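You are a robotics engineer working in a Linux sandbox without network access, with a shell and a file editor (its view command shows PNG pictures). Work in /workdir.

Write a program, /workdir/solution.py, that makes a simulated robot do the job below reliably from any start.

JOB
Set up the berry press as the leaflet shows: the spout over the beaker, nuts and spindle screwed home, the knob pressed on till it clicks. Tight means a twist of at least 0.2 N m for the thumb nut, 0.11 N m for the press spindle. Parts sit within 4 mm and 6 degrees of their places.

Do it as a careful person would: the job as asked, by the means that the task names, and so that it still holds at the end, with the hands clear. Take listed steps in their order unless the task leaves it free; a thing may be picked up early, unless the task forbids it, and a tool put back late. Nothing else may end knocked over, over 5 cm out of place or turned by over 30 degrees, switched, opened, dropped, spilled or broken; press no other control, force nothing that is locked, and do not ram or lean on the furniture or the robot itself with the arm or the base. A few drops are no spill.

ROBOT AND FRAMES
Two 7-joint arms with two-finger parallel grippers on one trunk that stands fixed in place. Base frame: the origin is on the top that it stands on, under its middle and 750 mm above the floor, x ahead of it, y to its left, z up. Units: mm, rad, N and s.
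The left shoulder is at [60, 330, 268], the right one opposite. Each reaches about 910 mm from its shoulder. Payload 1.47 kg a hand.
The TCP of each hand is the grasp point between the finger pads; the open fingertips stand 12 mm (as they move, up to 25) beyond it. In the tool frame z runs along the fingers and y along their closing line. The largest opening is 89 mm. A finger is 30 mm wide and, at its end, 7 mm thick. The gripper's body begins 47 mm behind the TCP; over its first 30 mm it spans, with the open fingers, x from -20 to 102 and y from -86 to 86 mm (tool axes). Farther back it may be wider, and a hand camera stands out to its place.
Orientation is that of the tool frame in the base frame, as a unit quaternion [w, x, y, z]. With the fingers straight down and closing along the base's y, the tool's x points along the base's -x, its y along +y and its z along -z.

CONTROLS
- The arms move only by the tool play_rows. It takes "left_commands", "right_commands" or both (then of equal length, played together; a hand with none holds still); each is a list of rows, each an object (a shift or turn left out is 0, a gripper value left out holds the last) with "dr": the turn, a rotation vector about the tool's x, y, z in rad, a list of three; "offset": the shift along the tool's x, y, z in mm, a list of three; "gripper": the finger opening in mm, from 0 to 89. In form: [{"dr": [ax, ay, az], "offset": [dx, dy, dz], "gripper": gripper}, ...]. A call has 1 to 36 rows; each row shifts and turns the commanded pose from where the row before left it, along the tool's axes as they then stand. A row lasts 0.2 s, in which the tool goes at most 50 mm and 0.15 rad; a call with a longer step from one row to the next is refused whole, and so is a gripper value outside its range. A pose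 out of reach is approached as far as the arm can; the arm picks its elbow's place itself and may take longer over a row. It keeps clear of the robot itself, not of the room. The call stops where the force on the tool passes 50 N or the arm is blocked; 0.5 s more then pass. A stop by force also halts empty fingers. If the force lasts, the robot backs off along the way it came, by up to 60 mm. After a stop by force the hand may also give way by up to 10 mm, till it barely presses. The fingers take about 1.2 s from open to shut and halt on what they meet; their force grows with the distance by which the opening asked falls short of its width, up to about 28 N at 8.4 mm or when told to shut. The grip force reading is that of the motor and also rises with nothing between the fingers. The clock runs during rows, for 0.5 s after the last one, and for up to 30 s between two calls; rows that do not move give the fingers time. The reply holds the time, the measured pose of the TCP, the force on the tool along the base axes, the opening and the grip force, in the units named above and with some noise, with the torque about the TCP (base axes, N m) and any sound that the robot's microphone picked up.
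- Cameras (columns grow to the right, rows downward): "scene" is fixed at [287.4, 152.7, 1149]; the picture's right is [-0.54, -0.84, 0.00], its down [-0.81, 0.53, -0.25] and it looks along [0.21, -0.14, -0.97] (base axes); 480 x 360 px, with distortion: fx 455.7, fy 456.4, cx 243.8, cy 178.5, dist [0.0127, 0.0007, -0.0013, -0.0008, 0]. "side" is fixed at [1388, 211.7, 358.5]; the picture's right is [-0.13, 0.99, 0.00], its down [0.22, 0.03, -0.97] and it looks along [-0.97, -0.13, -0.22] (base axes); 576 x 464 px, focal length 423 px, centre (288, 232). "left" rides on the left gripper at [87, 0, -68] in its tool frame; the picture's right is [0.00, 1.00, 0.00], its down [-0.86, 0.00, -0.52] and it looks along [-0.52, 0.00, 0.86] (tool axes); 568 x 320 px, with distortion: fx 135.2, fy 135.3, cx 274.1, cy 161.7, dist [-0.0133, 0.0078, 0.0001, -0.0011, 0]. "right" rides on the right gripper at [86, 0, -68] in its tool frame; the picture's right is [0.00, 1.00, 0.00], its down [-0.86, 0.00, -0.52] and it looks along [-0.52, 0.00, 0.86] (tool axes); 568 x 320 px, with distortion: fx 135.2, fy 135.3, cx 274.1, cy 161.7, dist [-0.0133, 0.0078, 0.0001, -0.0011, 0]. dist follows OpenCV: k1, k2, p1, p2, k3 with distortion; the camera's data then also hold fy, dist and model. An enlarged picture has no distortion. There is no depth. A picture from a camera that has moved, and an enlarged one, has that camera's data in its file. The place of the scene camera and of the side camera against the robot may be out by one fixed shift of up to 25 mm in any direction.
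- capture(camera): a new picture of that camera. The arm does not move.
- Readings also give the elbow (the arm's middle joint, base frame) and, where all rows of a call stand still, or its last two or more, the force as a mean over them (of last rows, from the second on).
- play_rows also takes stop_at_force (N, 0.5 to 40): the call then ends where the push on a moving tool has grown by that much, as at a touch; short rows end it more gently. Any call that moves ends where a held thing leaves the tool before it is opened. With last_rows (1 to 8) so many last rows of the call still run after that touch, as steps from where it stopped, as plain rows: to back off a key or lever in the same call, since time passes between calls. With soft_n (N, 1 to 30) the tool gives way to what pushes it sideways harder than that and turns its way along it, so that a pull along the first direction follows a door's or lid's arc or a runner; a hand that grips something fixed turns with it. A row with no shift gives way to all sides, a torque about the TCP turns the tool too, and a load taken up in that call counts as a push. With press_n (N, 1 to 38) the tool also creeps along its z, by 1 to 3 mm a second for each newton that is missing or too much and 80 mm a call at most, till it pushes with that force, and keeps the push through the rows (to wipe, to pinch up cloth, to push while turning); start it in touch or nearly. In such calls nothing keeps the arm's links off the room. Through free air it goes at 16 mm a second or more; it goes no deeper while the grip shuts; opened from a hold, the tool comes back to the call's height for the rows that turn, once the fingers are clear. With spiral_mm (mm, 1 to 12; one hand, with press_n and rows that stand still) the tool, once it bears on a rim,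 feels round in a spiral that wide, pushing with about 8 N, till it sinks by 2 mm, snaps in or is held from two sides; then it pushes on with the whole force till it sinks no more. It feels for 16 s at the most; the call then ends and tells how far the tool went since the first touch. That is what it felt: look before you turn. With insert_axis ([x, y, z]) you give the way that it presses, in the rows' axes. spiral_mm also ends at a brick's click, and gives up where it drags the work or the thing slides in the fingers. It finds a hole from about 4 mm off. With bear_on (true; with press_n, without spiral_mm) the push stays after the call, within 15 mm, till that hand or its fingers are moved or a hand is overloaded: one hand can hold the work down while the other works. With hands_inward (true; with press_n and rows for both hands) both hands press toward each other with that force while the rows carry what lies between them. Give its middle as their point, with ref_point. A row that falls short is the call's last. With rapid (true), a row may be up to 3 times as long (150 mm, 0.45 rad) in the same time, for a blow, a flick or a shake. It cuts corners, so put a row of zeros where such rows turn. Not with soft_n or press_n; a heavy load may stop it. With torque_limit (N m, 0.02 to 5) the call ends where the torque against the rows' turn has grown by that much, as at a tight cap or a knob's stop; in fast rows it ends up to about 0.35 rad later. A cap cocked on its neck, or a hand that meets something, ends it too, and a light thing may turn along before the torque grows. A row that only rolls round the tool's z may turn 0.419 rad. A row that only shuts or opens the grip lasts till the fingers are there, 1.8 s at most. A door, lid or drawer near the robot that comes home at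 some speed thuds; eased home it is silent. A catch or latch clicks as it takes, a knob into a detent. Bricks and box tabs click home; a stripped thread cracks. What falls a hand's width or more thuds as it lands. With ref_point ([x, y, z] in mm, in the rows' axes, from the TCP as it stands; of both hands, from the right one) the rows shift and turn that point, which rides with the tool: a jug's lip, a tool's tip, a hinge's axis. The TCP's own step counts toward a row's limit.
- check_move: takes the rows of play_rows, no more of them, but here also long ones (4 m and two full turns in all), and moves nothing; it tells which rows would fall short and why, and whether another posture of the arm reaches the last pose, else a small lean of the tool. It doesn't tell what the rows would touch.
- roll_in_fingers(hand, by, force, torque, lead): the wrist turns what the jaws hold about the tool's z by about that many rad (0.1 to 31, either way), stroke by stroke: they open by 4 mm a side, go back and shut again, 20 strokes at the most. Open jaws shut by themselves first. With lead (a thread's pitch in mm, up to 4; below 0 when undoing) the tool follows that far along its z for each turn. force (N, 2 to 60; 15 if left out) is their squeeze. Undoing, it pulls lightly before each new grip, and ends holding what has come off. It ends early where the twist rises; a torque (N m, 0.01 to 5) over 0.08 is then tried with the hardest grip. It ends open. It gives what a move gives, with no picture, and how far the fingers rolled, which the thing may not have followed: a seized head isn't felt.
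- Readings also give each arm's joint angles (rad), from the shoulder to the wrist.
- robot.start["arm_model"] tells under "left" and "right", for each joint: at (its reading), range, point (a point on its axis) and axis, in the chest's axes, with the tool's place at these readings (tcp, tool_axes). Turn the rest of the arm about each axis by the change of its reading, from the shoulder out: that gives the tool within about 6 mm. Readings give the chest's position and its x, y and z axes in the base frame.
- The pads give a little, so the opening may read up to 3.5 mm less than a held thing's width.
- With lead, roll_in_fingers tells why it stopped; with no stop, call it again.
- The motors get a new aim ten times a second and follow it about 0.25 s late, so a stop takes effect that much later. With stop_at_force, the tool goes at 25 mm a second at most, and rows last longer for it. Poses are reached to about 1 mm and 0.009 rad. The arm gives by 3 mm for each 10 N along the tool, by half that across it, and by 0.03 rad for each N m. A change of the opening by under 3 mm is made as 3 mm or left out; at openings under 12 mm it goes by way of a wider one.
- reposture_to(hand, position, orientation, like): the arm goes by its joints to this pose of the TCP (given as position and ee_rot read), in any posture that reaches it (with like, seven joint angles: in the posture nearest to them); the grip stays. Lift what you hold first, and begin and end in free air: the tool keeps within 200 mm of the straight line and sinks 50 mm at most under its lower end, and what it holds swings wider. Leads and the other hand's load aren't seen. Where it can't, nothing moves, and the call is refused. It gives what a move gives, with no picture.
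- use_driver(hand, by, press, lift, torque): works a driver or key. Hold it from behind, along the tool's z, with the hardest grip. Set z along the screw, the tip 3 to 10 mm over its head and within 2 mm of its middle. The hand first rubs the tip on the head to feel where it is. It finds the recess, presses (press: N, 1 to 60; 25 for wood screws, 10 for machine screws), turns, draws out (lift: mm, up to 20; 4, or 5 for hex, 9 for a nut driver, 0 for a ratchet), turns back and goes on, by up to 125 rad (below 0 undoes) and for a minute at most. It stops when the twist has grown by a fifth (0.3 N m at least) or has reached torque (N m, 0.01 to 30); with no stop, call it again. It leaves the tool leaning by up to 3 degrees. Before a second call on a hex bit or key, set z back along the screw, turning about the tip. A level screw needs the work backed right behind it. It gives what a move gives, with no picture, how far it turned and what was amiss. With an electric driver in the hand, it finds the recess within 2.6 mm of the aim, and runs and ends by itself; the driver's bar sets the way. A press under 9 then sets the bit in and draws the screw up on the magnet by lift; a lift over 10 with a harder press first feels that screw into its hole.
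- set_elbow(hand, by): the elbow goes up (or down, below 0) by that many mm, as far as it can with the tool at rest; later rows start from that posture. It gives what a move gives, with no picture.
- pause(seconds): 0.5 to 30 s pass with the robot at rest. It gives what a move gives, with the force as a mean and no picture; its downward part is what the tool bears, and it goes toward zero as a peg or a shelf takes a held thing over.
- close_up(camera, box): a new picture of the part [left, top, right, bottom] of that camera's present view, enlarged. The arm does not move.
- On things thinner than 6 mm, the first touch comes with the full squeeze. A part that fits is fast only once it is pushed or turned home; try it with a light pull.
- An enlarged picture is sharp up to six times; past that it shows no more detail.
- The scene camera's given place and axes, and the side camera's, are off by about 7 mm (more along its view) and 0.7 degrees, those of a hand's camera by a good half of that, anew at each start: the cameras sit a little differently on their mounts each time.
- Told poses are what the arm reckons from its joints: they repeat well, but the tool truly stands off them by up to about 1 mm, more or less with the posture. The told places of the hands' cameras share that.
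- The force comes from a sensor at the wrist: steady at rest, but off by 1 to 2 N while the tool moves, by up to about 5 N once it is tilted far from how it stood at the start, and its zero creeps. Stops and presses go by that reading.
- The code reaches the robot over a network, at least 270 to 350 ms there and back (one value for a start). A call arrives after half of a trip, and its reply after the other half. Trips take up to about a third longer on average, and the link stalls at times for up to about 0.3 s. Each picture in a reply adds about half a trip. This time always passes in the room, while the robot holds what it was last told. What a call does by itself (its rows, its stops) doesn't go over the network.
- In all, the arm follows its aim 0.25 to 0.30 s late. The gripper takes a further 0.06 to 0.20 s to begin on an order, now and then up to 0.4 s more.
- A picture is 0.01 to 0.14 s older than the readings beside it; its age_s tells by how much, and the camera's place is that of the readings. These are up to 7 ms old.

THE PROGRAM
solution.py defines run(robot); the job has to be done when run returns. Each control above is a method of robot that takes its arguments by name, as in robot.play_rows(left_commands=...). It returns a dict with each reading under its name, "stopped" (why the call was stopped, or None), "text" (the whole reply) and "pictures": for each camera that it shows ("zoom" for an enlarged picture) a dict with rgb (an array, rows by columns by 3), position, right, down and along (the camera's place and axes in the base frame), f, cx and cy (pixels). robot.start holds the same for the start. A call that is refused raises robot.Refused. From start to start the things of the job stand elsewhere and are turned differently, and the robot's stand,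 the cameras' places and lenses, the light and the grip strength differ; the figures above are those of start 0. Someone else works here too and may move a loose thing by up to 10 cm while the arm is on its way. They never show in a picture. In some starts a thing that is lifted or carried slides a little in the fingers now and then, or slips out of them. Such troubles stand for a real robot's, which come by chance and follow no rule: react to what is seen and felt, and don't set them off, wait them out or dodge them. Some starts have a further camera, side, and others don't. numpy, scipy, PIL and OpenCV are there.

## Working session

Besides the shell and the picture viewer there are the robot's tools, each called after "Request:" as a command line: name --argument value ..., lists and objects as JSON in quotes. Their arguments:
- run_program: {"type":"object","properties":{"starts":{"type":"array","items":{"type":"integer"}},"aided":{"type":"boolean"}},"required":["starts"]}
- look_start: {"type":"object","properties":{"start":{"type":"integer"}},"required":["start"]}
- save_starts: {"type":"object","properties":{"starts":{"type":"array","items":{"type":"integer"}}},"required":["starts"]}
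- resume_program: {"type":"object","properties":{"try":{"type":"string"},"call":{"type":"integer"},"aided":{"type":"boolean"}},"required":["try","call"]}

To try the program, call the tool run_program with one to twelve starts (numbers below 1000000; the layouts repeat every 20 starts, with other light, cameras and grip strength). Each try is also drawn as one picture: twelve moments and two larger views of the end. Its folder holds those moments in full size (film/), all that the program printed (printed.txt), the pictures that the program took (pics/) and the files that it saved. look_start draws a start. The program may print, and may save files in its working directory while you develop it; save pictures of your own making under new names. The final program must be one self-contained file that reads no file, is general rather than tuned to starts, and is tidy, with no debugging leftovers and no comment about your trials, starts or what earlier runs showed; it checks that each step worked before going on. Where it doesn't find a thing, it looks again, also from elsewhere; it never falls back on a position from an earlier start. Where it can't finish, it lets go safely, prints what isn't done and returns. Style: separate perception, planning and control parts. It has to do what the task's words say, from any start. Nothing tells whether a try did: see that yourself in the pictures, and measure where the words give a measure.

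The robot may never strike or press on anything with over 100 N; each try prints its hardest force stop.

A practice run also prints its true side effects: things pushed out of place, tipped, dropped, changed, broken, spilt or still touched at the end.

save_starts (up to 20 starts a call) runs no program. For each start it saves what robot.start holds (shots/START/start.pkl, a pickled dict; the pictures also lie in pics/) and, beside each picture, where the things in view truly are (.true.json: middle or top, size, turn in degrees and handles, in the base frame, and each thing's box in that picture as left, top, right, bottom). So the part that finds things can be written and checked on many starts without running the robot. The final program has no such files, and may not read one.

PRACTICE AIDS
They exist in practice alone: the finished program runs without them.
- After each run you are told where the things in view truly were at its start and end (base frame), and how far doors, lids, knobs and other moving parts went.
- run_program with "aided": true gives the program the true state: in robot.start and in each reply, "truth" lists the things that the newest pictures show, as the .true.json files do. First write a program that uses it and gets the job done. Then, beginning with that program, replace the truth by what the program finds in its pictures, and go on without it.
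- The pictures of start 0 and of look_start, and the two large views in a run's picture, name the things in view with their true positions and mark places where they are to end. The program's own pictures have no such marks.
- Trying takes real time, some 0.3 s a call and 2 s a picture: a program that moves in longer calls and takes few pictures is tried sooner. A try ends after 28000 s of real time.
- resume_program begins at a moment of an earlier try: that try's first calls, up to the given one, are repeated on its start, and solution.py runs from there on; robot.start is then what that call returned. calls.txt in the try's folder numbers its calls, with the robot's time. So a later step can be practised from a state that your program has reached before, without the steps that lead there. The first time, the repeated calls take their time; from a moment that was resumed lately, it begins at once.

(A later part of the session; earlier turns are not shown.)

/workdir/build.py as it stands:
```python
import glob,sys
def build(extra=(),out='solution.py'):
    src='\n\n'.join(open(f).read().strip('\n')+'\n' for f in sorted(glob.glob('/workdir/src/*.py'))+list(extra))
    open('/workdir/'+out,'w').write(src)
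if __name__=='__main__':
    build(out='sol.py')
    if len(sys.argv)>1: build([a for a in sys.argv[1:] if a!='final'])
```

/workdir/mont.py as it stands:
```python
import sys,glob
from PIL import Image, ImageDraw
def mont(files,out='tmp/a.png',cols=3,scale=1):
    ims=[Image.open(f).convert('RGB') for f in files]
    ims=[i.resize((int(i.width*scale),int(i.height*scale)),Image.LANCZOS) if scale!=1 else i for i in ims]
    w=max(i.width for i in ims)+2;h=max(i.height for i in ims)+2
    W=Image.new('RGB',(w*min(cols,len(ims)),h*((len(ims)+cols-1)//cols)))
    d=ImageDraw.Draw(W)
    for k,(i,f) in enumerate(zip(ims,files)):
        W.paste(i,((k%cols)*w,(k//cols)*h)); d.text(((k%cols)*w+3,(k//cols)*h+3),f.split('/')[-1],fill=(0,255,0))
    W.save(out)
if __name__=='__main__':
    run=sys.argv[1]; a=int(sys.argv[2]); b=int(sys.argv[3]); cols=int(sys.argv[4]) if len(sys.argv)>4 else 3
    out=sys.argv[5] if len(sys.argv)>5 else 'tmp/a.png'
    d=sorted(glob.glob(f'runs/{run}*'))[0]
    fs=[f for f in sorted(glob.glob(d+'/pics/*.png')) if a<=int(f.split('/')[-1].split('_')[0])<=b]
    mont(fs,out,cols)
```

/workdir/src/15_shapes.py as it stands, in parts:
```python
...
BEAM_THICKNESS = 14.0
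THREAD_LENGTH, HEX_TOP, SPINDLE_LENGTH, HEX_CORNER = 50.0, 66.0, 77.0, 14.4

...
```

View /workdir/tmp/a.png

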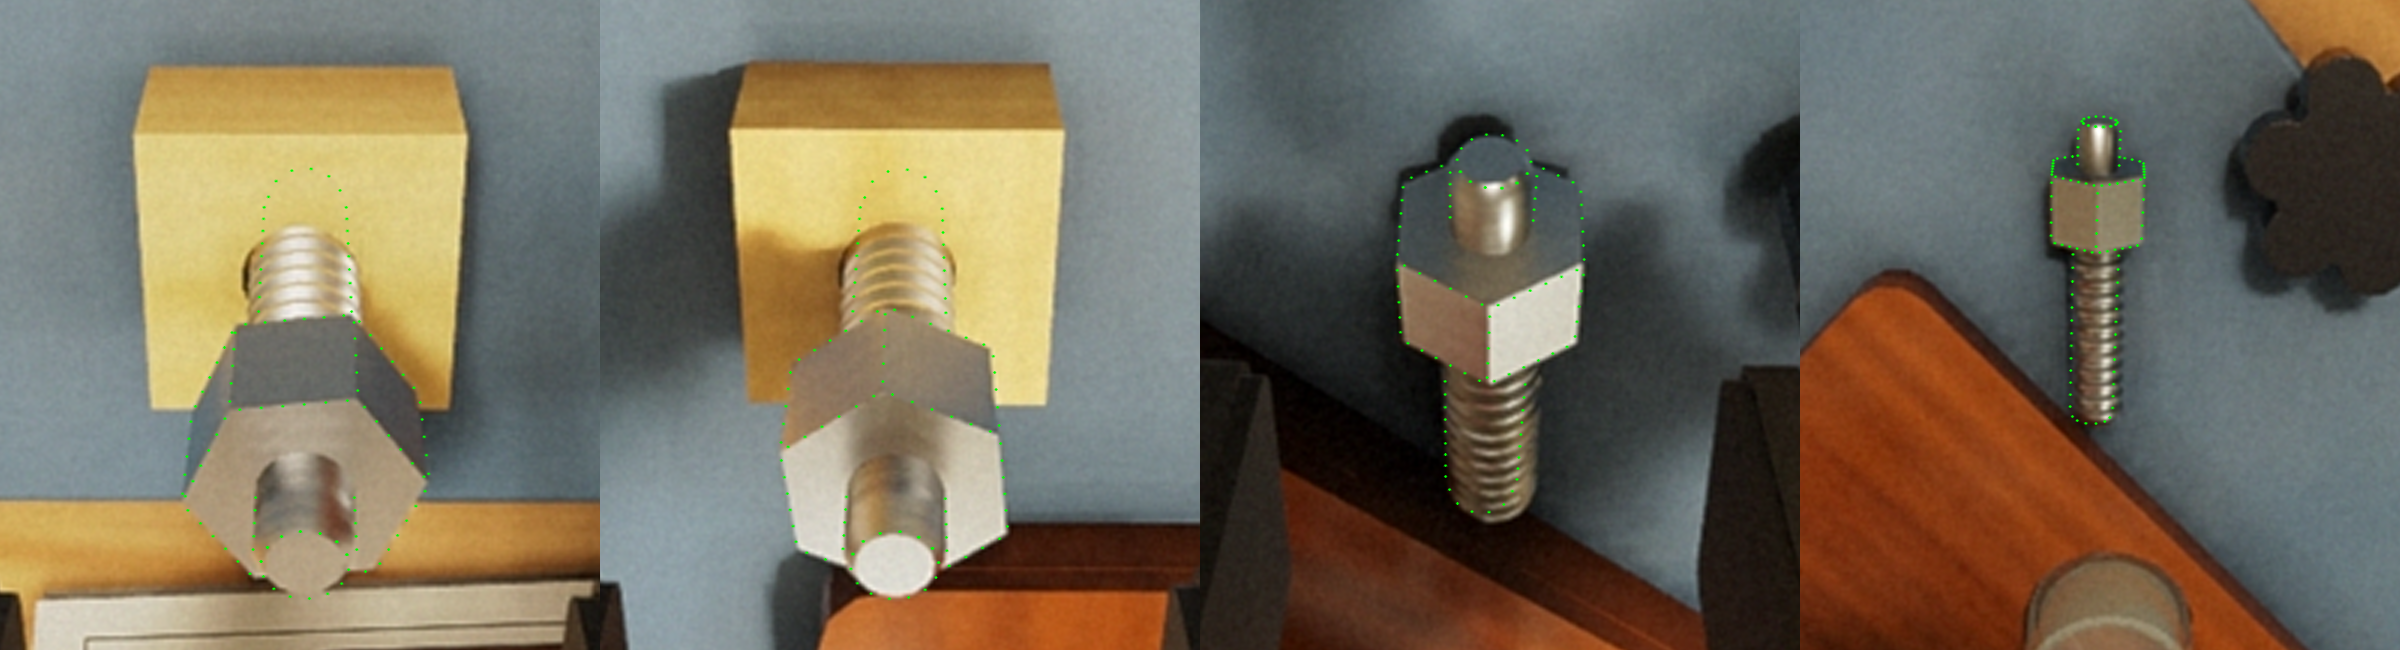

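```bash
cd /workdir && cat runs/012_start0/solution.py; cut -c1-260 runs/012_start0/printed.txt | sed -n 40,60p; cat runs/013_start0/solution.py;  cut -c1-240 runs/013_start0/printed.txt | sed -n 1,100p | grep -v "cam in tool" | tail -n 60
```

```text
import os,sys,time
sys.path.insert(0,'/workdir')
from lab import *
def run(robot):
    L=Lab3(robot);A=L.A;h='left';name='press spindle'
    al=10;g=7.3
    for i in range(2):
        L.go(A,h,[570,8,300],down(1));L.zoom(h,[570,8,20],120); c=L.where(name); yaw=truth(L,name)['yaw']-90
        H=c+dirv(yaw)*19.4+Z*23.4; R=down(yaw,-al); P=H-R[:,2]*(tip(22)-g)
        L.go(A,h,P-R[:,2]*200,R); L.move(h,P-R[:,2]*40,R,grip=44); L.zoom(h,H,60); L.move(h,P,R,step=10); L.grip(h,0); tr(L,name)
        L.zoom(h,H,60)
        L.move(h,P+Z*40,R,step=8); L.zoom(h,H+Z*40,60); L.zoom('side',H+Z*40,60); tr(L,name)
        L.move(h,P+Z*260,R)
        if L.last['left_gripper_width']>5: break
    B=AX+U*170+VV*65; be=84.5-al
    q,e,er=A[h].canon(B+Z*250,down(225))
    R=down(225,be); P=B-R[:,2]*(tip(22)-g)
    q,e,er=A[h].ik(P+Z*280,R,[-0.12,0.6,0,1.5,0.58,1.87,-2.72]); print(q,e,er)
    t=time.time();r=L.upd(robot.reposture_to(hand=h,position=list(P+Z*280),orientation=R2q(R),like=q.tolist())); L.cmd[h]=(P+Z*280,R); show(r,h); print(time.time()-t)
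    L.move(h,P+Z*(34+8+58),R); L.zoom(h,B+Z*70,70); L.zoom('side',B+Z*70,70); tr(L,name); print(L.last['left_joint angles'])
    show(L.move(h,P+Z*(8+58),R,step=3,stop_at_force=5),h); L.zoom(h,B+Z*50,70); L.zoom('side',B+Z*50,70); tr(L,name)
    L.grip(h,44); tr(L,name); L.move(h,L.cmd[h][0]-R[:,2]*30,R,step=10); L.move(h,L.cmd[h][0]+Z*200,R); tr(L,name)
    for az in (-45,45):
        R=down(az); L.go(A,h,B+Z*280,R); L.move(h,B+Z*130,R); L.zoom(h,B+Z*55,55)
    L.zoom('side',B+Z*50,50); tr(L,name)
  cam in tool [ 85.98   0.33 -68.2 ] [ -2.33 999.99   1.7 ] [-516.19   -2.66  856.4 ]
   TRUE {'name': 'press spindle', 'centre': [470.0, 236.0, 51.0], 'yaw': -39.0, 'tilt': 0, 'foot_top_z': [12.0, 89.0]}
import os,sys,time
sys.path.insert(0,'/workdir')
from lab import *
def run(robot):
    L=Lab3(robot);A=L.A;h='left';name='press spindle'
    al=10;g=7.3
    for i in range(2):
        L.go(A,h,[570,8,300],down(1));L.zoom(h,[570,8,20],120); c=L.where(name); yaw=truth(L,name)['yaw']-90
        H=c+dirv(yaw)*19.4+Z*23.4; R=down(yaw,-al); P=H-R[:,2]*(tip(22)-g)
        L.move(h,P-R[:,2]*40,R,grip=32); L.move(h,P,R,step=10); L.grip(h,0); tr(L,name,'star knob')
        L.move(h,P+Z*40,R,step=8)
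        L.move(h,P+Z*260,R)
        if L.last['left_gripper_width']>5: break
    B=AX+U*170+VV*65; be=84.5-al
    R=down(225,be); P=B-R[:,2]*(tip(22)-g)
    q,e,er=A[h].ik(P+Z*280,R,[-0.12,0.6,0,1.5,0.58,1.87,-2.72]); print(q,e,er)
    t=time.time();r=L.upd(robot.reposture_to(hand=h,position=list(P+Z*280),orientation=R2q(R),like=q.tolist())); L.cmd[h]=(P+Z*280,R)
    L.move(h,P+Z*(34+8+58),R); L.zoom(h,B+Z*70,70); tr(L,name)
    show(L.move(h,P+Z*(8+58),R,step=3,stop_at_force=5),h); tr(L,name)
    L.grip(h,44); tr(L,name); L.move(h,L.cmd[h][0]-R[:,2]*30,R,step=10); L.move(h,L.cmd[h][0]+Z*200,R); tr(L,name)
    R=down(-45); off=48+tip(22)
    L.go(A,h,B+Z*280,R); L.move(h,B+Z*140,R); L.move(h,B+Z*(12+off),R,step=15); L.grip(h,0); L.zoom(h,B+Z*60,50); tr(L,name)
    L.move(h,B+Z*(50+off),R,step=8); L.move(h,B+Z*330,R); tr(L,name)
    L.go(A,h,AX+Z*330,R); L.move(h,AX+Z*(176+6+off),R); L.zoom(h,AX+Z*205,60); L.zoom('side',AX+Z*205,60); tr(L,name)
    show(L.move(h,AX+Z*(176-15+off),R,step=2,stop_at_force=4),h); L.zoom('side',AX+Z*205,60); tr(L,name)
    show(L.play(h,[{}]*3,press_n=5),h); tr(L,name); L.sync(h)
    # own strokes
    for k in range(2):
        t=time.time()
        show(L.play(h,[{'dr':[0,0,.4]}]*6,press_n=3,torque_limit=0.1),h); tr(L,name)
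        L.grip(h,34); L.play(h,[{'dr':[0,0,-.4]}]*6); L.grip(h,0); print(time.time()-t)
    L.zoom('side',AX+Z*205,60);
    for k in range(3):
        t=time.time()
        r=L.upd(robot.roll_in_fingers(hand=h,by=25,lead=3,force=15,torque=0.2)); show(r,h); print(r['left_joint angles'],time.time()-t); L.zoom('side',AX+Z*195,60); tr(L,name)
        if r['fingers rolled']<24: break
    L.sync(h); L.move(h,AX+Z*300,R); L.zoom(h,AX+Z*200,60); tr(L,name)
    name='star knob'
    for k in range(2):
        L.zoom(h,[590,-52,20],200);c=L.where(name); y=truth(L,name)['yaw']
        if L.pick([c[0],c[1],12+11+tip(48)],y,70,0,name): break
    L.go(A,h,AX+Z*330,R); L.zoom(h,AX+Z*200,60); top=truth(L,'press spindle')['foot_top_z'][1]; off=11+tip(48)
    L.move(h,AX+Z*(top+6+off),R); L.zoom(h,AX+Z*(top+10),60); L.zoom('side',AX+Z*(top+10),60); tr(L,name)
    show(L.move(h,AX+Z*(top-14+off),R,step=2,stop_at_force=4),h); L.zoom('side',AX+Z*top,60); tr(L,name)
    for f in (8,16,24,32,38):
        show(L.play(h,[{}]*5,press_n=f),h); tr(L,name)
    L.zoom('side',AX+Z*top,60)
    L.sync(h); show(L.move(h,L.cmd[h][0]+Z*3,R,step=1,stop_at_force=4),h); tr(L,name)
    L.grip(h,70); L.move(h,AX+Z*330,R); L.zoom('side',AX+Z*top,60); L.zoom(h,AX+Z*top,60);tr(L,name)
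   TRUE {'name': 'press spindle', 'centre': [470.0, 237.0, 296.0], 'yaw': -45.0, 'tilt': 1, 'foot_top_z': [257.0, 334.0]}
ik [ 0.66 -0.19 -0.    1.95  0.    1.38 -0.13] 0.003506425359844785 1.2816426911304711e-06
reposture None [396.2, 69.9, 330.4] [0.644, -0.183, 0.012, 1.944, 0.002, 1.382, -0.129] 307.9 2.8715779781341553
left at [396.6  70.4 255.3] err [ 0.3  -0.3   0.34] rot [-0.77 -1.85  1.36] F [-0.4, -0.4, 0.0] w 21.6 t 309.1
   TRUE {'name': 'press spindle', 'centre': [396.0, 71.0, 220.0], 'yaw': -45.0, 'tilt': 1, 'foot_top_z': [182.0, 259.0]}
STOPPED stopped in row 9 (left hand): the force on the tool changed by as much as was asked; the commanded pose now lies on the row's line, as far along as the tool got
left at [396.7  70.4 243.6] err [ 0.4  -0.3   9.64] rot [ 2.17 -5.23  1.36] F [-0.3, -0.6, 0.9] w 21.6 t 312.6
  time_s: 312.6 | left_position: [396.7, 70.4, 243.6] | left_ee_rot: [-0.002, 0.924, -0.382, 0.002] | left_ft_force: [-0.3, -0.6, 0.9] | left_ft_torque: [0.16, -0.13, 0.01] | left_gripper_width: 21.6 | left_finger_force: 28.0 | left joints 
   TRUE {'name': 'press spindle', 'centre': [397.0, 70.0, 209.0], 'yaw': -45.0, 'tilt': 0, 'foot_top_z': [170.0, 247.0]}
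  time_s: 314.4 | left_position: [396.8, 70.4, 243.6] | left_ee_rot: [-0.002, 0.924, -0.382, 0.001] | left_ft_force: [-1.5, 0.2, 4.5] | left_mean force: [-1.14, -0.01, 3.39] | left_ft_torque: [0.2, -0.05, 0.01] | left_gripper_width: 21.6 | 
   TRUE {'name': 'press spindle', 'centre': [397.0, 70.0, 209.0], 'yaw': -45.0, 'tilt': 0, 'foot_top_z': [170.0, 247.0]}
  time_s: 316.6 | left_position: [396.6, 70.8, 242.1] | left_ee_rot: [-0.002, 0.023, 1.0, -0.002] | left_ft_force: [-0.5, 0.4, 0.9] | left_ft_torque: [0.02, -0.04, -0.01] | left_gripper_width: 21.6 | left_finger_force: 28.1 | left joints al
   TRUE {'name': 'press spindle', 'centre': [397.0, 71.0, 207.0], 'yaw': 178.0, 'tilt': 0, 'foot_top_z': [169.0, 246.0]}
grip 34 -> 33.9 0.0
grip 0 -> 24.3 28.1
11.536460876464844
  time_s: 324.0 | left_position: [396.3, 70.8, 240.3] | left_ee_rot: [-0.001, 0.022, 1.0, -0.001] | left_ft_force: [0.0, -0.4, 1.0] | left_ft_torque: [0.06, -0.03, -0.01] | left_gripper_width: 24.3 | left_finger_force: 27.8 | left joints al
   TRUE {'name': 'press spindle', 'centre': [397.0, 71.0, 206.0], 'yaw': 40.0, 'tilt': 0, 'foot_top_z': [167.0, 244.0]}
grip 34 -> 34.5 0.0
grip 0 -> 24.9 27.9
13.7969388961792
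  time_s: 392.9 | left_position: [395.7, 71.8, 228.9] | left_ee_rot: [0.006, 0.13, 0.992, 0.003] | left_ft_force: [-0.4, -0.4, 0.3] | left_mean force: [-0.43, -0.52, 0.31] | left_ft_torque: [0.08, -0.05, 0.0] | left_gripper_width: 36.9 | le
[0.553, -0.155, 0.101, 2.21, 0.005, 1.08, -2.751] 121.68893074989319
   TRUE {'name': 'press spindle', 'centre': [396.0, 72.0, 194.0], 'yaw': 70.0, 'tilt': 0, 'foot_top_z': [156.0, 233.0]}
left at [394.2  72.5 300.4] err [-2.1  1.8  0.4] rot [   18.12     1.29 -2616.76] F [-0.4, -0.2, 0.1] w 36.9 t 394.6
   TRUE {'name': 'press spindle', 'centre': [396.0, 72.0, 194.0], 'yaw': 70.0, 'tilt': 0, 'foot_top_z': [156.0, 233.0]}
ik [ 0.62  0.78 -0.    0.71 -0.    1.66 -0.11] 0.006052578932044807 5.769755058950724e-06
reposture None [590.2, -51.5, 300.2] [0.653, 0.78, -0.075, 0.703, 0.056, 1.66, -0.127] 399.4 4.09470534324646
left at [590.1 -51.6 106.1] err [0.1  0.4  0.18] rot [-1.15  2.58  0.99] F [-0.6, -0.6, 0.4] w 69.9 t 401.4
left at [590.5 -52.   46.6] err [0.5  0.   0.68] rot [-3.02  3.3   0.99] F [-0.3, -0.6, 0.6] w 69.9 t 403.0
grip 0 -> 51.9 27.1
left at [590.1 -51.7  52.2] err [0.1  0.3  0.28] rot [-3.02  3.3   0.99] F [-0.5, -0.6, 0.3] w 51.9 t 406.6
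   TRUE {'name': 'star knob', 'centre': [590.0, -52.0, 31.0], 'yaw': -42.0, 'tilt': 0, 'foot_top_z': [18.0, 44.0]}
left at [590.2 -52.1  86.3] err [ 0.2  -0.1   0.38] rot [-3.02  3.3   0.99] F [-0.4, -0.5, -0.4] w 51.9 t 408.9
   TRUE {'name': 'star knob', 'centre': [590.0, -52.0, 65.0], 'yaw': -42.0, 'tilt': 0, 'foot_top_z': [51.0, 78.0]}
left at [589.7 -51.6 266.5] err [-0.3   0.4   0.58] rot [-3.02  3.3   0.99] F [-0.3, -0.3, 0.9] w 51.9 t 411.1
ik [ 0.66 -0.19 -0.    1.95  0.    1.38 -0.13] 0.003506425359844785 1.2816426911304711e-06
reposture None [395.9, 71.3, 330.2] [0.585, -0.188, 0.063, 1.95, 0.014, 1.379, -0.138] 413.3 2.80279541015625
left at [396.6  70.5 272.7] err [ 0.3  -0.2  -0.22] rot [-2.61 -1.08  1.36] F [-0.6, -0.3, 0.1] w 51.9 t 414.9
   TRUE {'name': 'star knob', 'centre': [396.0, 71.0, 252.0], 'yaw': -45.0, 'tilt': 0, 'foot_top_z': [239.0, 265.0]}
STOPPED stopped in row 10 (left hand): the force on the tool changed by as much as was asked; the commanded pose now lies on the row's line, as far along as the tool got
left at [396.4  71.3 257.6] err [0.1  0.6  4.68] rot [-1.85  0.77  1.36] F [-0.6, -0.3, 1.0] w 51.9 t 418.6
  time_s: 418.6 | left_position: [396.4, 71.3, 257.6] | left_ee_rot: [0.001, 0.924, -0.382, 0.0] | left_ft_force: [-0.6, -0.3, 1.0] | left_ft_torque: [0.14, -0.07, 0.01] | left_gripper_width: 51.9 | left_finger_force: 27.4 | left joints all
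   TRUE {'name': 'star knob', 'centre': [396.0, 71.0, 236.0], 'yaw': -45.0, 'tilt': 0, 'foot_top_z': [223.0, 249.0]}
  time_s: 420.9 | left_position: [397.1, 70.6, 257.5] | left_ee_rot: [0.001, 0.924, -0.382, 0.0] | left_ft_force: [-2.5, 1.1, 7.6] | left_mean force: [-2.31, 0.89, 6.93] | left_ft_torque: [0.25, 0.06, 0.01] | left_gripper_width: 51.9 | left
   TRUE {'name': 'star knob', 'centre': [397.0, 71.0, 236.0], 'yaw': -45.0, 'tilt': 0, 'foot_top_z': [223.0, 249.0]}
  time_s: 422.7 | left_position: [398.0, 69.7, 257.4] | left_ee_rot: [0.002, 0.924, -0.382, 0.004] | left_ft_force: [-2.9, 1.2, 15.8] | left_mean force: [-2.98, 1.3, 13.73] | left_ft_torque: [0.31, 0.08, 0.0] | left_gripper_width: 51.9 | le
   TRUE {'name': 'star knob', 'centre': [398.0, 70.0, 236.0], 'yaw': -45.0, 'tilt': 1, 'foot_top_z': [222.0, 249.0]}
  time_s: 424.5 | left_position: [399.6, 68.3, 256.6] | left_ee_rot: [0.004, 0.924, -0.382, 0.009] | left_ft_force: [-1.9, 1.6, 23.0] | left_mean force: [-2.48, 1.57, 21.33] | left_ft_torque: [0.14, 0.06, 0.0] | left_gripper_width: 51.9 | l
   TRUE {'name': 'star knob', 'centre': [399.0, 68.0, 235.0], 'yaw': -45.0, 'tilt': 4, 'foot_top_z': [220.0, 250.0]}
  time_s: 426.3 | left_position: [401.5, 66.6, 255.8] | left_ee_rot: [0.005, 0.924, -0.382, 0.015] | left_ft_force: [-2.7, 0.3, 31.4] | left_mean force: [-2.33, 0.34, 29.03] | left_ft_torque: [0.12, 0.03, 0.02] | left_gripper_width: 51.9 | 
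   TRUE {'name': 'star knob', 'centre': [401.0, 66.0, 235.0], 'yaw': -45.0, 'tilt': 6, 'foot_top_z': [220.0, 251.0]}
  time_s: 428.1 | left_position: [401.6, 66.2, 247.8] | left_ee_rot: [0.006, 0.924, -0.382, 0.017] | left_ft_force: [-1.2, -0.4, 30.4] | left_mean force: [-1.25, -0.41, 31.23] | left_ft_torque: [0.03, -0.05, 0.01] | left_gripper_width: 51.6
   TRUE {'name': 'star knob', 'centre': [401.0, 66.0, 235.0], 'yaw': -45.0, 'tilt': 6, 'foot_top_z': [220.0, 251.0]}
left at [401.2  66.5 246.9] err [-0.4  0.3 -3.9] rot [-23.33 -24.97   1.36] F [0.2, -1.6, 25.0] w 51.6 t 430.0
  time_s: 430.0 | left_position: [401.2, 66.5, 246.9] | left_ee_rot: [0.006, 0.924, -0.382, 0.016] | left_ft_force: [0.2, -1.6, 25.0] | left_ft_torque: [-0.02, -0.15, 0.01] | left_gripper_width: 51.6 | left_finger_force: 26.7 | left joints 
   TRUE {'name': 'star knob', 'centre': [401.0, 67.0, 235.0], 'yaw': -45.0, 'tilt': 6, 'foot_top_z': [220.0, 251.0]}
grip 70 -> 69.9 0.1
left at [390.9  75.2 308.2] err [ -5.4   4.5 -21.8] rot [ 1.08 -2.61  1.36] F [-0.5, -0.9, 0.5] w 69.9 t 433.1
   TRUE {'name': 'star knob', 'centre': [396.0, 71.0, 235.0], 'yaw': -45.0, 'tilt': 0, 'foot_top_z': [222.0, 248.0]}
```

```bash
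cd /workdir && for r in 006 007 008 009; do echo $r; ls runs/${r}_start0/pics | grep png | tr '\n' ' '; echo; done; cat runs/009_start0/solution.py; cat runs/008_start0/solution.py
```

```text
006
139_zoom.png 143_zoom.png 147_zoom.png 148_zoom.png 151_zoom.png 154_zoom.png 157_zoom.png 163_zoom.png 167_zoom.png 171_zoom.png 172_zoom.png 175_zoom.png 178_zoom.png 180_zoom.png 187_zoom.png 190_zoom.png 195_zoom.png 196_zoom.png 198_zoom.png 201_zoom.png 
007
147_zoom.png 153_zoom.png 157_zoom.png 161_zoom.png 162_zoom.png 165_zoom.png 168_zoom.png 171_zoom.png 179_zoom.png 183_zoom.png 187_zoom.png 188_zoom.png 191_zoom.png 194_zoom.png 196_zoom.png 203_zoom.png 206_zoom.png 211_zoom.png 212_zoom.png 214_zoom.png 217_zoom.png 
008
147_zoom.png 150_zoom.png 151_zoom.png 156_zoom.png 157_zoom.png 
009
149_zoom.png 150_zoom.png 153_zoom.png 156_zoom.png 158_zoom.png 165_zoom.png 167_zoom.png 172_zoom.png 173_zoom.png 175_zoom.png 178_zoom.png 181_zoom.png 187_zoom.png 190_zoom.png 194_zoom.png 195_zoom.png 198_zoom.png 201_zoom.png 202_zoom.png 209_zoom.png 211_zoom.png 
import os,sys,time
sys.path.insert(0,'/workdir')
from lab import *
def run(robot):
    L=Lab3(robot);A=L.A;h='left'
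    print(L.last['left_gripper_width'])
    if L.last['left_gripper_width']<2: return
    L.place(AX+VV*42.1+Z*(75+40.5+tip(6)),-135,20,'currant basket')
    for i in range(2):
        L.go(A,h,[686,177,300],down(-45)); L.zoom(h,[686,177,20],150); tr(L,'pressing plate');c=L.where('pressing plate')
        if L.pick([c[0],c[1],12+16+tip(22)],-45,50,0,'pressing plate'): break
    else: return
    L.place(AX+Z*(113+16+tip(22)),-45,36,'pressing plate',up=30)
    L.go(A,h,[549,286,300],down(-54.4)); L.zoom(h,[549,286,20],150); tr(L,'cross beam')
    if not L.pick([548.7,285.9,13.5+tip(39)],-54.4,64,0,'cross beam'): return
    L.place(AX+Z*(161.6+1.5+tip(39)),44.73,56,'cross beam',up=32)
    L.zoom('scene',[600,100,20],300); c=L.where('thumb nut',[602,98]); 
    L.pick([c[0],c[1],12+5+tip(28)],-45,50,0,'thumb nut')
import os,sys,time
sys.path.insert(0,'/workdir')
from lab import *
def run(robot):
    L=Lab2(robot);A=model0();h='left'
    def where(name,k=0,near=None):
        c=[np.array(t['centre']) for t in L.last['truth'] if t['name']==name]
        if near is not None: c.sort(key=lambda x:np.linalg.norm(x[:2]-near[:2]))
        return c[k]*[1,1,0]
    name='currant basket'
    L.zoom('scene',[479,-131,30],300); c=where(name); tr(L,name)
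    P=c+VV*42.1+Z*(52.5+tip(6));R=down(-135)
    L.go(A,h,[P[0],P[1],300],R); tr(L,name)
    L.move(h,P+Z*60,R,grip=24); tr(L,name); L.zoom(h,c+Z*40,130); L.zoom('side',c+Z*40,130); tr(L,name)
    L.upd(robot.pause(seconds=2)); tr(L,name)
    L.move(h,P+Z*40,R,grip=24); tr(L,name)
    L.upd(robot.pause(seconds=2)); tr(L,name);L.zoom(h,c+Z*40,130); L.zoom('side',c+Z*40,130)
```

```bash
cd /workdir && sed -i 's/77.0, 14.4/77.0, 12.7/' src/15_shapes.py && python3 build.py && python3 - <<'EOF'
from mont import mont
import glob,json
fs=[]
for r in ('006','007','009'):
    for f in sorted(glob.glob(f'runs/{r}_start0/pics/*.png')):
        d=json.load(open(f[:-4]+'.json'))
        if d['position'][0]<1000 and d['position'][2]<900: fs.append(f)
print([f[5:8]+':'+f[-12:-9] for f in fs])
mont(fs,'tmp/a.png',6,.6)
EOF
```

```text
['006:143', '006:147', '006:151', '006:157', '006:167', '006:171', '006:175', '006:180', '006:190', '006:195', '006:198', '007:157', '007:161', '007:165', '007:171', '007:183', '007:187', '007:191', '007:196', '007:206', '007:211', '007:214', '009:149', '009:153', '009:158', '009:167', '009:172', '009:175', '009:181', '009:190', '009:194', '009:198', '009:211']
```

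View /workdir/tmp/a.png

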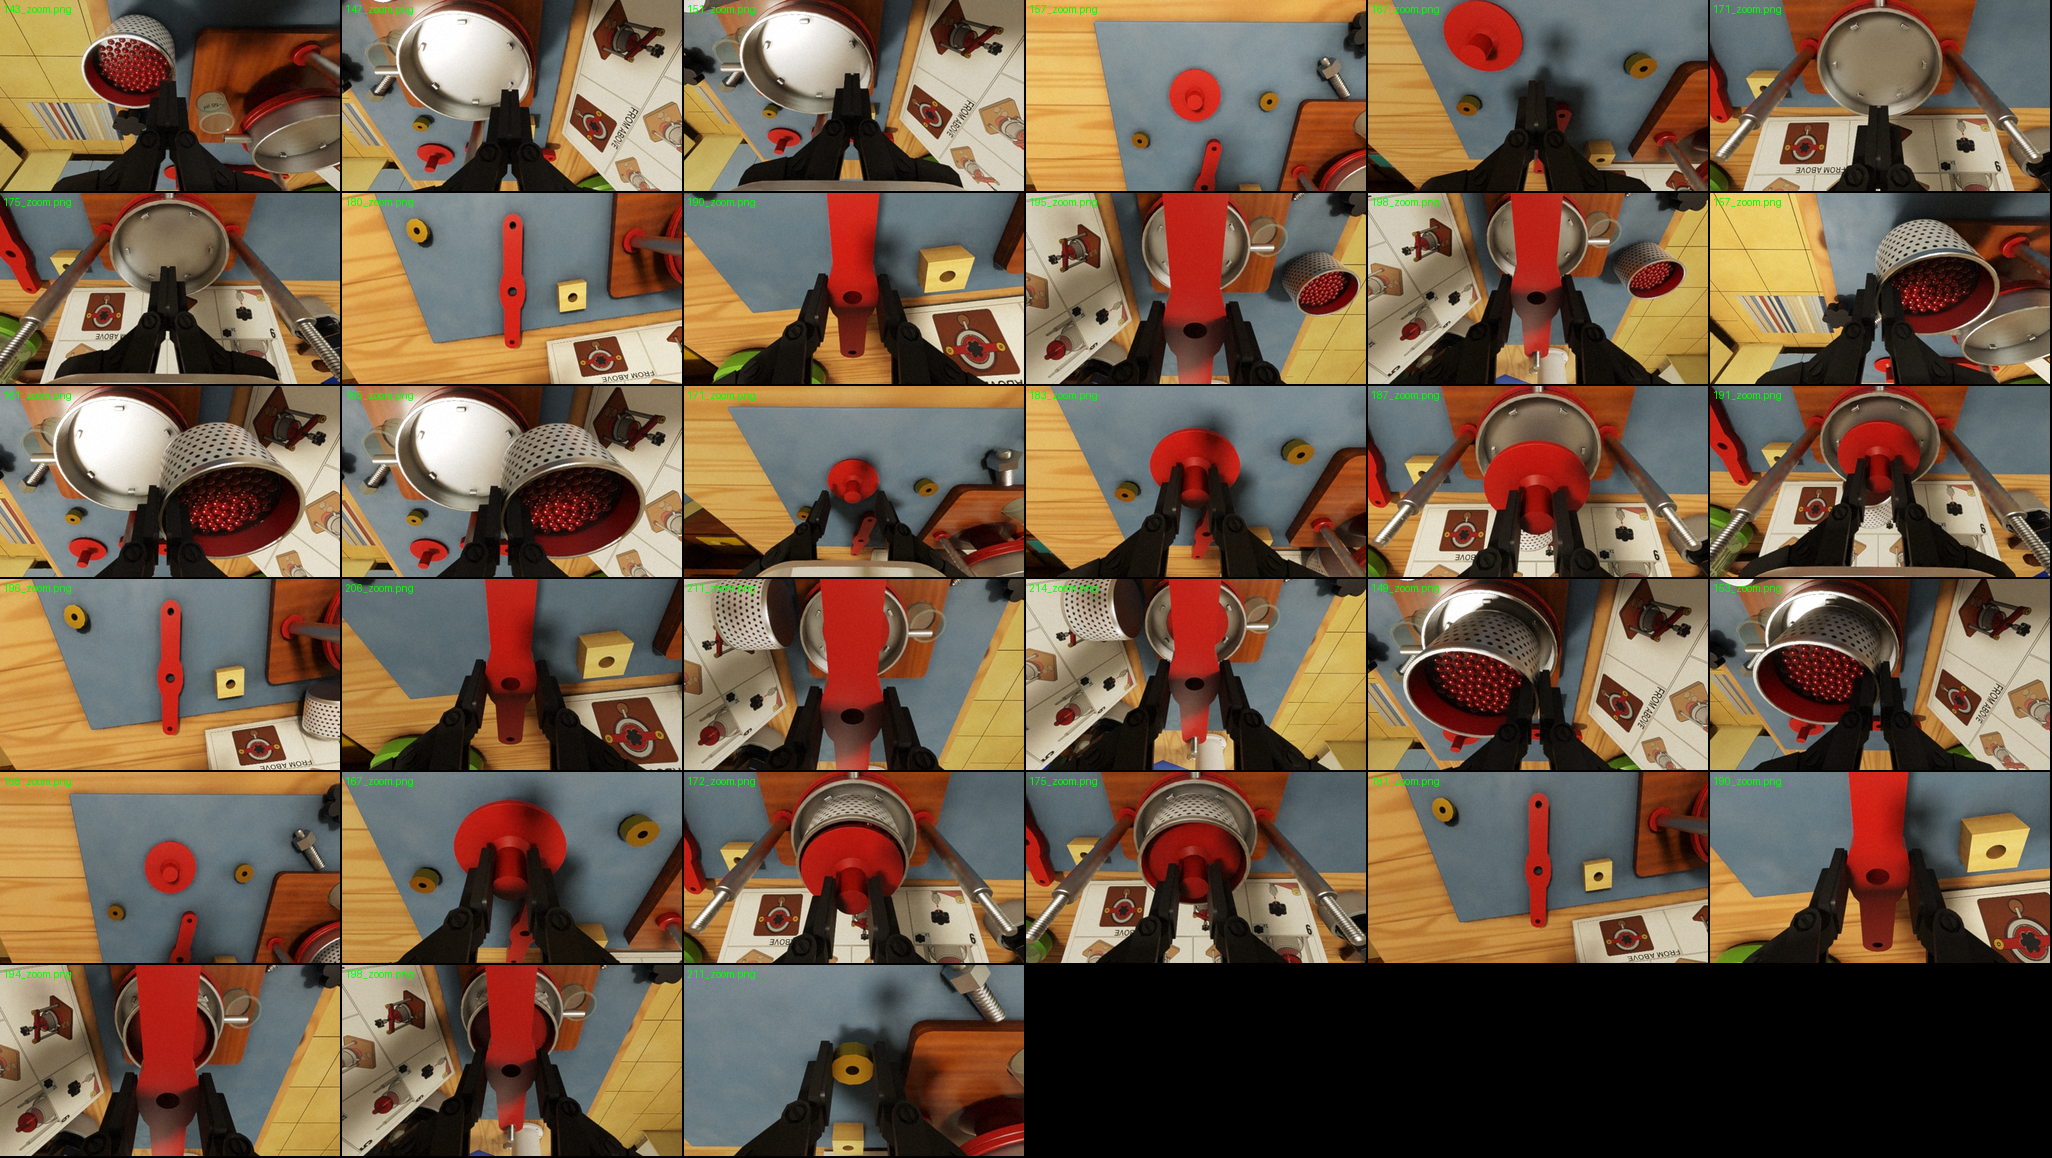

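```bash
cd /workdir && python3 - <<'EOF'
import pickle,numpy as np
np.set_printoptions(precision=2,suppress=True,linewidth=200)
s=pickle.load(open('shots/0/start.pkl','rb'))
print([k for k in s])
for h in ('left','right'):
    m=s['arm_model'][h]
    for k,v in m.items(): print(h,k,np.array(v))
for i in range(20):
    s=pickle.load(open(f'shots/{i}/start.pkl','rb'))
    print(i,s['left_position'],s['left_ee_rot'],s['left_joint angles'],s['right_position'],s['right_joint angles'],s['chest position'])
print({k:(v if k!='rgb' else v.shape) for k,v in s['pictures']['left'].items()})
import json
for i in range(20):
    for c in ('scene','side','left'):
        t=[k for k in json.load(open(f'shots/{i}/pics/000_{c}.true.json'))['things'] if k['name']=='press leaflet']
        if t: print(i,t[0]['centre'],t[0]['yaw']); break
EOF
```

```text
['stopped', 'text', 'time_s', 'left_position', 'left_ee_rot', 'left_ft_force', 'left_ft_torque', 'left_gripper_width', 'left_finger_force', 'left_joint angles', 'left_elbow', 'right_position', 'right_ee_rot', 'right_ft_force', 'right_ft_torque', 'right_gripper_width', 'right_finger_force', 'right_joint angles', 'right_elbow', 'chest position', 'chest axes', 'pictures', 'arm_model']
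left at [-0.12 -0.33 -0.59  2.01 -0.18  1.42  2.49]
left range [[-3.05  3.05]
 [-2.02  2.06]
 [-3.05  3.05]
 [-0.05  3.16]
 [-3.05  3.05]
 [-1.66  3.11]
 [-3.05  3.05]]
left point [[ 60.  330.    0. ]
 [ 60.  330.    0. ]
 [-34.  318.8 277.3]
 [  3.6 352.5 291.4]
 [273.6 575.9 313.7]
 [273.6 575.9 313.7]
 [334.1 622.  216.7]]
left axis [[ 0.    0.   -1.  ]
 [-0.12  0.99  0.  ]
 [ 0.32  0.04 -0.95]
 [-0.62  0.77 -0.18]
 [-0.79 -0.6   0.15]
 [-0.61  0.8  -0.  ]
 [-0.    0.    1.  ]]
left slides [False False False False False False False]
left tcp [334.1 622.   66.9]
left tool_axes [[-1. -0. -0.]
 [-0.  1. -0.]
 [ 0. -0. -1.]]
right at [ 1.86 -0.65 -1.4   1.65 -0.64  1.61 -2.67]
right range [[-3.05  3.05]
 [-2.02  2.06]
 [-3.05  3.05]
 [-0.05  3.16]
 [-3.05  3.05]
 [-1.66  3.11]
 [-3.05  3.05]]
right point [[  60.  -330.     0. ]
 [  60.  -330.     0. ]
 [ 110.4 -499.6  233.5]
 [ 158.  -478.1  238.9]
 [ 481.7 -364.9  314.3]
 [ 481.7 -364.9  314.3]
 [ 549.6 -330.4  217.4]]
right axis [[ 0.    0.    1.  ]
 [-0.96 -0.28  0.  ]
 [ 0.17 -0.58  0.8 ]
 [-0.39  0.7   0.6 ]
 [ 0.89  0.45  0.04]
 [-0.45  0.89 -0.  ]
 [ 0.    0.   -1.  ]]
right slides [False False False False False False False]
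right tcp [ 549.8 -330.3   67.6]
right tool_axes [[-1.  0. -0.]
 [ 0.  1.  0.]
 [ 0.  0. -1.]]
0 [334.0, 622.0, 334.8] [0.0, 0.0, 1.0, 0.0] [-0.119, -0.33, -0.586, 2.005, -0.182, 1.415, 2.491] [549.9, -330.4, 335.7] [1.859, -0.649, -1.401, 1.649, -0.639, 1.607, -2.669] [0.1, 0.0, 268.1]
1 [357.9, 159.3, 368.6] [0.001, 0.0, 1.0, -0.001] [0.918, -0.473, -0.293, 2.065, -0.133, 1.531, -2.482] [665.2, -329.5, 216.5] [-0.665, 0.675, 0.962, 1.414, -0.557, 1.337, -2.824] [0.2, -0.1, 268.0]
2 [412.5, 209.6, 300.0] [0.0, 0.0, 1.0, 0.0] [0.958, -0.426, -0.522, 2.189, -0.213, 1.333, -2.615] [549.8, -330.7, 299.9] [1.841, -0.705, -1.405, 1.747, -0.693, 1.541, -2.628] [-0.0, -0.0, 268.1]
3 [382.7, 82.5, 287.7] [0.0, 0.0, 1.0, 0.0] [0.759, -0.241, -0.094, 2.121, -0.023, 1.262, -2.466] [434.2, -330.2, 288.4] [1.056, -0.585, -0.84, 2.199, -0.431, 1.375, -2.742] [0.0, -0.0, 268.2]
4 [331.9, 207.2, 361.6] [0.0, 0.001, 1.0, 0.0] [1.004, -0.665, -0.382, 2.187, -0.232, 1.585, -2.449] [549.2, -329.9, 216.0] [1.831, -0.707, -1.532, 1.936, -0.733, 1.319, -2.611] [0.0, 0.1, 268.1]
5 [410.7, 213.3, 282.1] [0.0, 0.0, 1.0, 0.0] [0.792, -0.403, -0.401, 2.246, -0.161, 1.272, -2.674] [549.6, -330.3, 281.9] [1.84, -0.738, -1.41, 1.791, -0.728, 1.513, -2.606] [0.1, 0.0, 267.8]
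6 [352.6, 171.8, 327.4] [0.0, -0.001, 1.0, 0.0] [1.056, -0.559, -0.419, 2.218, -0.22, 1.445, -2.419] [549.8, -330.3, 327.8] [1.85, -0.644, -1.408, 1.674, -0.637, 1.585, -2.67] [0.1, -0.0, 268.1]
7 [377.3, 267.4, 355.5] [0.0, 0.0, 1.0, 0.0] [0.962, -0.635, -0.529, 2.145, -0.304, 1.564, -2.616] [665.5, -330.1, 215.8] [0.421, 0.538, -0.569, 1.431, 0.293, 1.258, 2.969] [-0.0, 0.2, 268.0]
8 [335.7, 201.4, 342.8] [0.0, 0.0, 1.0, 0.0] [1.244, -0.73, -0.534, 2.225, -0.347, 1.573, -2.313] [665.0, -329.6, 216.3] [0.606, 0.627, -0.853, 1.419, 0.476, 1.309, 2.866] [-0.2, -0.0, 268.0]
9 [370.1, 277.8, 309.2] [0.0, -0.001, 1.0, 0.0] [0.955, -0.705, -0.567, 2.306, -0.358, 1.466, -2.599] [433.8, -330.0, 309.2] [1.349, -0.801, -0.942, 2.119, -0.623, 1.567, -2.555] [-0.1, 0.1, 267.9]
10 [353.5, 167.9, 325.8] [-0.001, -0.002, 1.0, -0.001] [0.904, -0.518, -0.307, 2.218, -0.148, 1.422, -2.48] [549.6, -330.1, 325.6] [1.847, -0.646, -1.41, 1.679, -0.632, 1.58, -2.67] [-0.1, -0.1, 268.1]
11 [406.1, 220.8, 285.7] [0.0, 0.001, 1.0, 0.001] [0.808, -0.435, -0.421, 2.257, -0.182, 1.29, -2.67] [549.8, -330.1, 285.7] [1.848, -0.764, -1.395, 1.778, -0.749, 1.539, -2.592] [0.1, 0.1, 268.2]
12 [350.5, 175.5, 346.5] [0.0, 0.0, 1.0, 0.0] [0.918, -0.538, -0.314, 2.169, -0.161, 1.489, -2.482] [549.6, -330.1, 346.8] [1.878, -0.658, -1.391, 1.613, -0.648, 1.646, -2.665] [0.1, 0.0, 268.0]
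13 [416.5, 201.2, 308.6] [-0.001, 0.0, 1.0, 0.0] [0.698, -0.356, -0.297, 2.149, -0.105, 1.337, -2.698] [550.2, -330.3, 309.1] [1.831, -0.641, -1.426, 1.73, -0.634, 1.529, -2.67] [-0.1, -0.0, 267.9]
14 [408.9, 217.0, 282.3] [0.0, 0.0, 1.0, 0.0] [0.885, -0.433, -0.482, 2.253, -0.204, 1.283, -2.641] [433.7, -329.9, 282.2] [1.421, -0.902, -0.997, 2.178, -0.719, 1.567, -2.48] [-0.0, -0.1, 267.8]
15 [401.4, 229.9, 307.0] [0.0, 0.0, 1.0, 0.0] [0.759, -0.457, -0.382, 2.218, -0.169, 1.354, -2.693] [549.6, -330.6, 307.0] [1.829, -0.642, -1.428, 1.735, -0.635, 1.524, -2.67] [0.0, -0.0, 268.0]
16 [359.5, 596.2, 347.9] [0.0, 0.0, 1.0, 0.0] [-0.119, -0.309, -0.51, 1.967, -0.15, 1.447, 2.552] [549.2, -330.5, 347.8] [1.88, -0.656, -1.389, 1.609, -0.649, 1.653, -2.663] [0.1, 0.1, 268.0]
17 [344.0, 187.1, 364.3] [0.0, 0.0, 1.0, 0.0] [1.063, -0.6, -0.41, 2.135, -0.227, 1.566, -2.423] [665.6, -330.5, 216.0] [-0.667, 0.675, 0.963, 1.414, -0.559, 1.335, -2.824] [-0.1, 0.1, 268.0]
18 [426.2, 179.7, 298.8] [0.0, 0.0, 1.0, 0.0] [0.7, -0.293, -0.272, 2.126, -0.08, 1.3, -2.681] [549.8, -330.4, 299.0] [1.854, -0.744, -1.388, 1.745, -0.73, 1.564, -2.606] [-0.0, -0.1, 268.0]
19 [348.4, 178.9, 365.5] [0.0, 0.0, 1.0, 0.0] [1.058, -0.565, -0.403, 2.114, -0.213, 1.559, -2.426] [665.1, -330.3, 215.6] [-0.667, 0.677, 0.962, 1.412, -0.555, 1.339, -2.824] [-0.1, 0.1, 268.0]
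{'position': array([261.5, 179.1, 434.1]), 'right': array([-0.,  1.,  0.]), 'down': array([ 0.86, -0.  ,  0.52]), 'along': array([ 0.52,  0.  , -0.86]), 'f': 135.2, 'cx': 274.1, 'cy': 161.7, 'fy': 135.3, 'dist': array([-0.01,  0.01,  0.  , -0.  ,  0.  ]), 'model': 'radial', 'age_s': 0.097, 'rgb': (320, 568, 3)}
1 [226.0, 242.0, 133.0] 46.0
2 [245.0, 264.0, 133.0] 46.0
3 [242.0, 262.0, 133.0] 45.0
4 [249.0, 267.0, 133.0] 46.0
5 [226.0, 242.0, 133.0] 46.0
6 [226.0, 242.0, 133.0] 46.0
7 [226.0, 242.0, 133.0] 46.0
8 [250.0, 267.0, 133.0] 47.0
9 [226.0, 242.0, 133.0] 46.0
10 [240.0, 257.0, 133.0] 46.0
11 [226.0, 242.0, 133.0] 46.0
12 [226.0, 242.0, 133.0] 46.0
13 [226.0, 243.0, 133.0] 46.0
14 [226.0, 242.0, 133.0] 46.0
15 [226.0, 242.0, 133.0] 46.0
17 [226.0, 242.0, 133.0] 46.0
18 [226.0, 242.0, 133.0] 46.0
19 [226.0, 242.0, 133.0] 46.0
```

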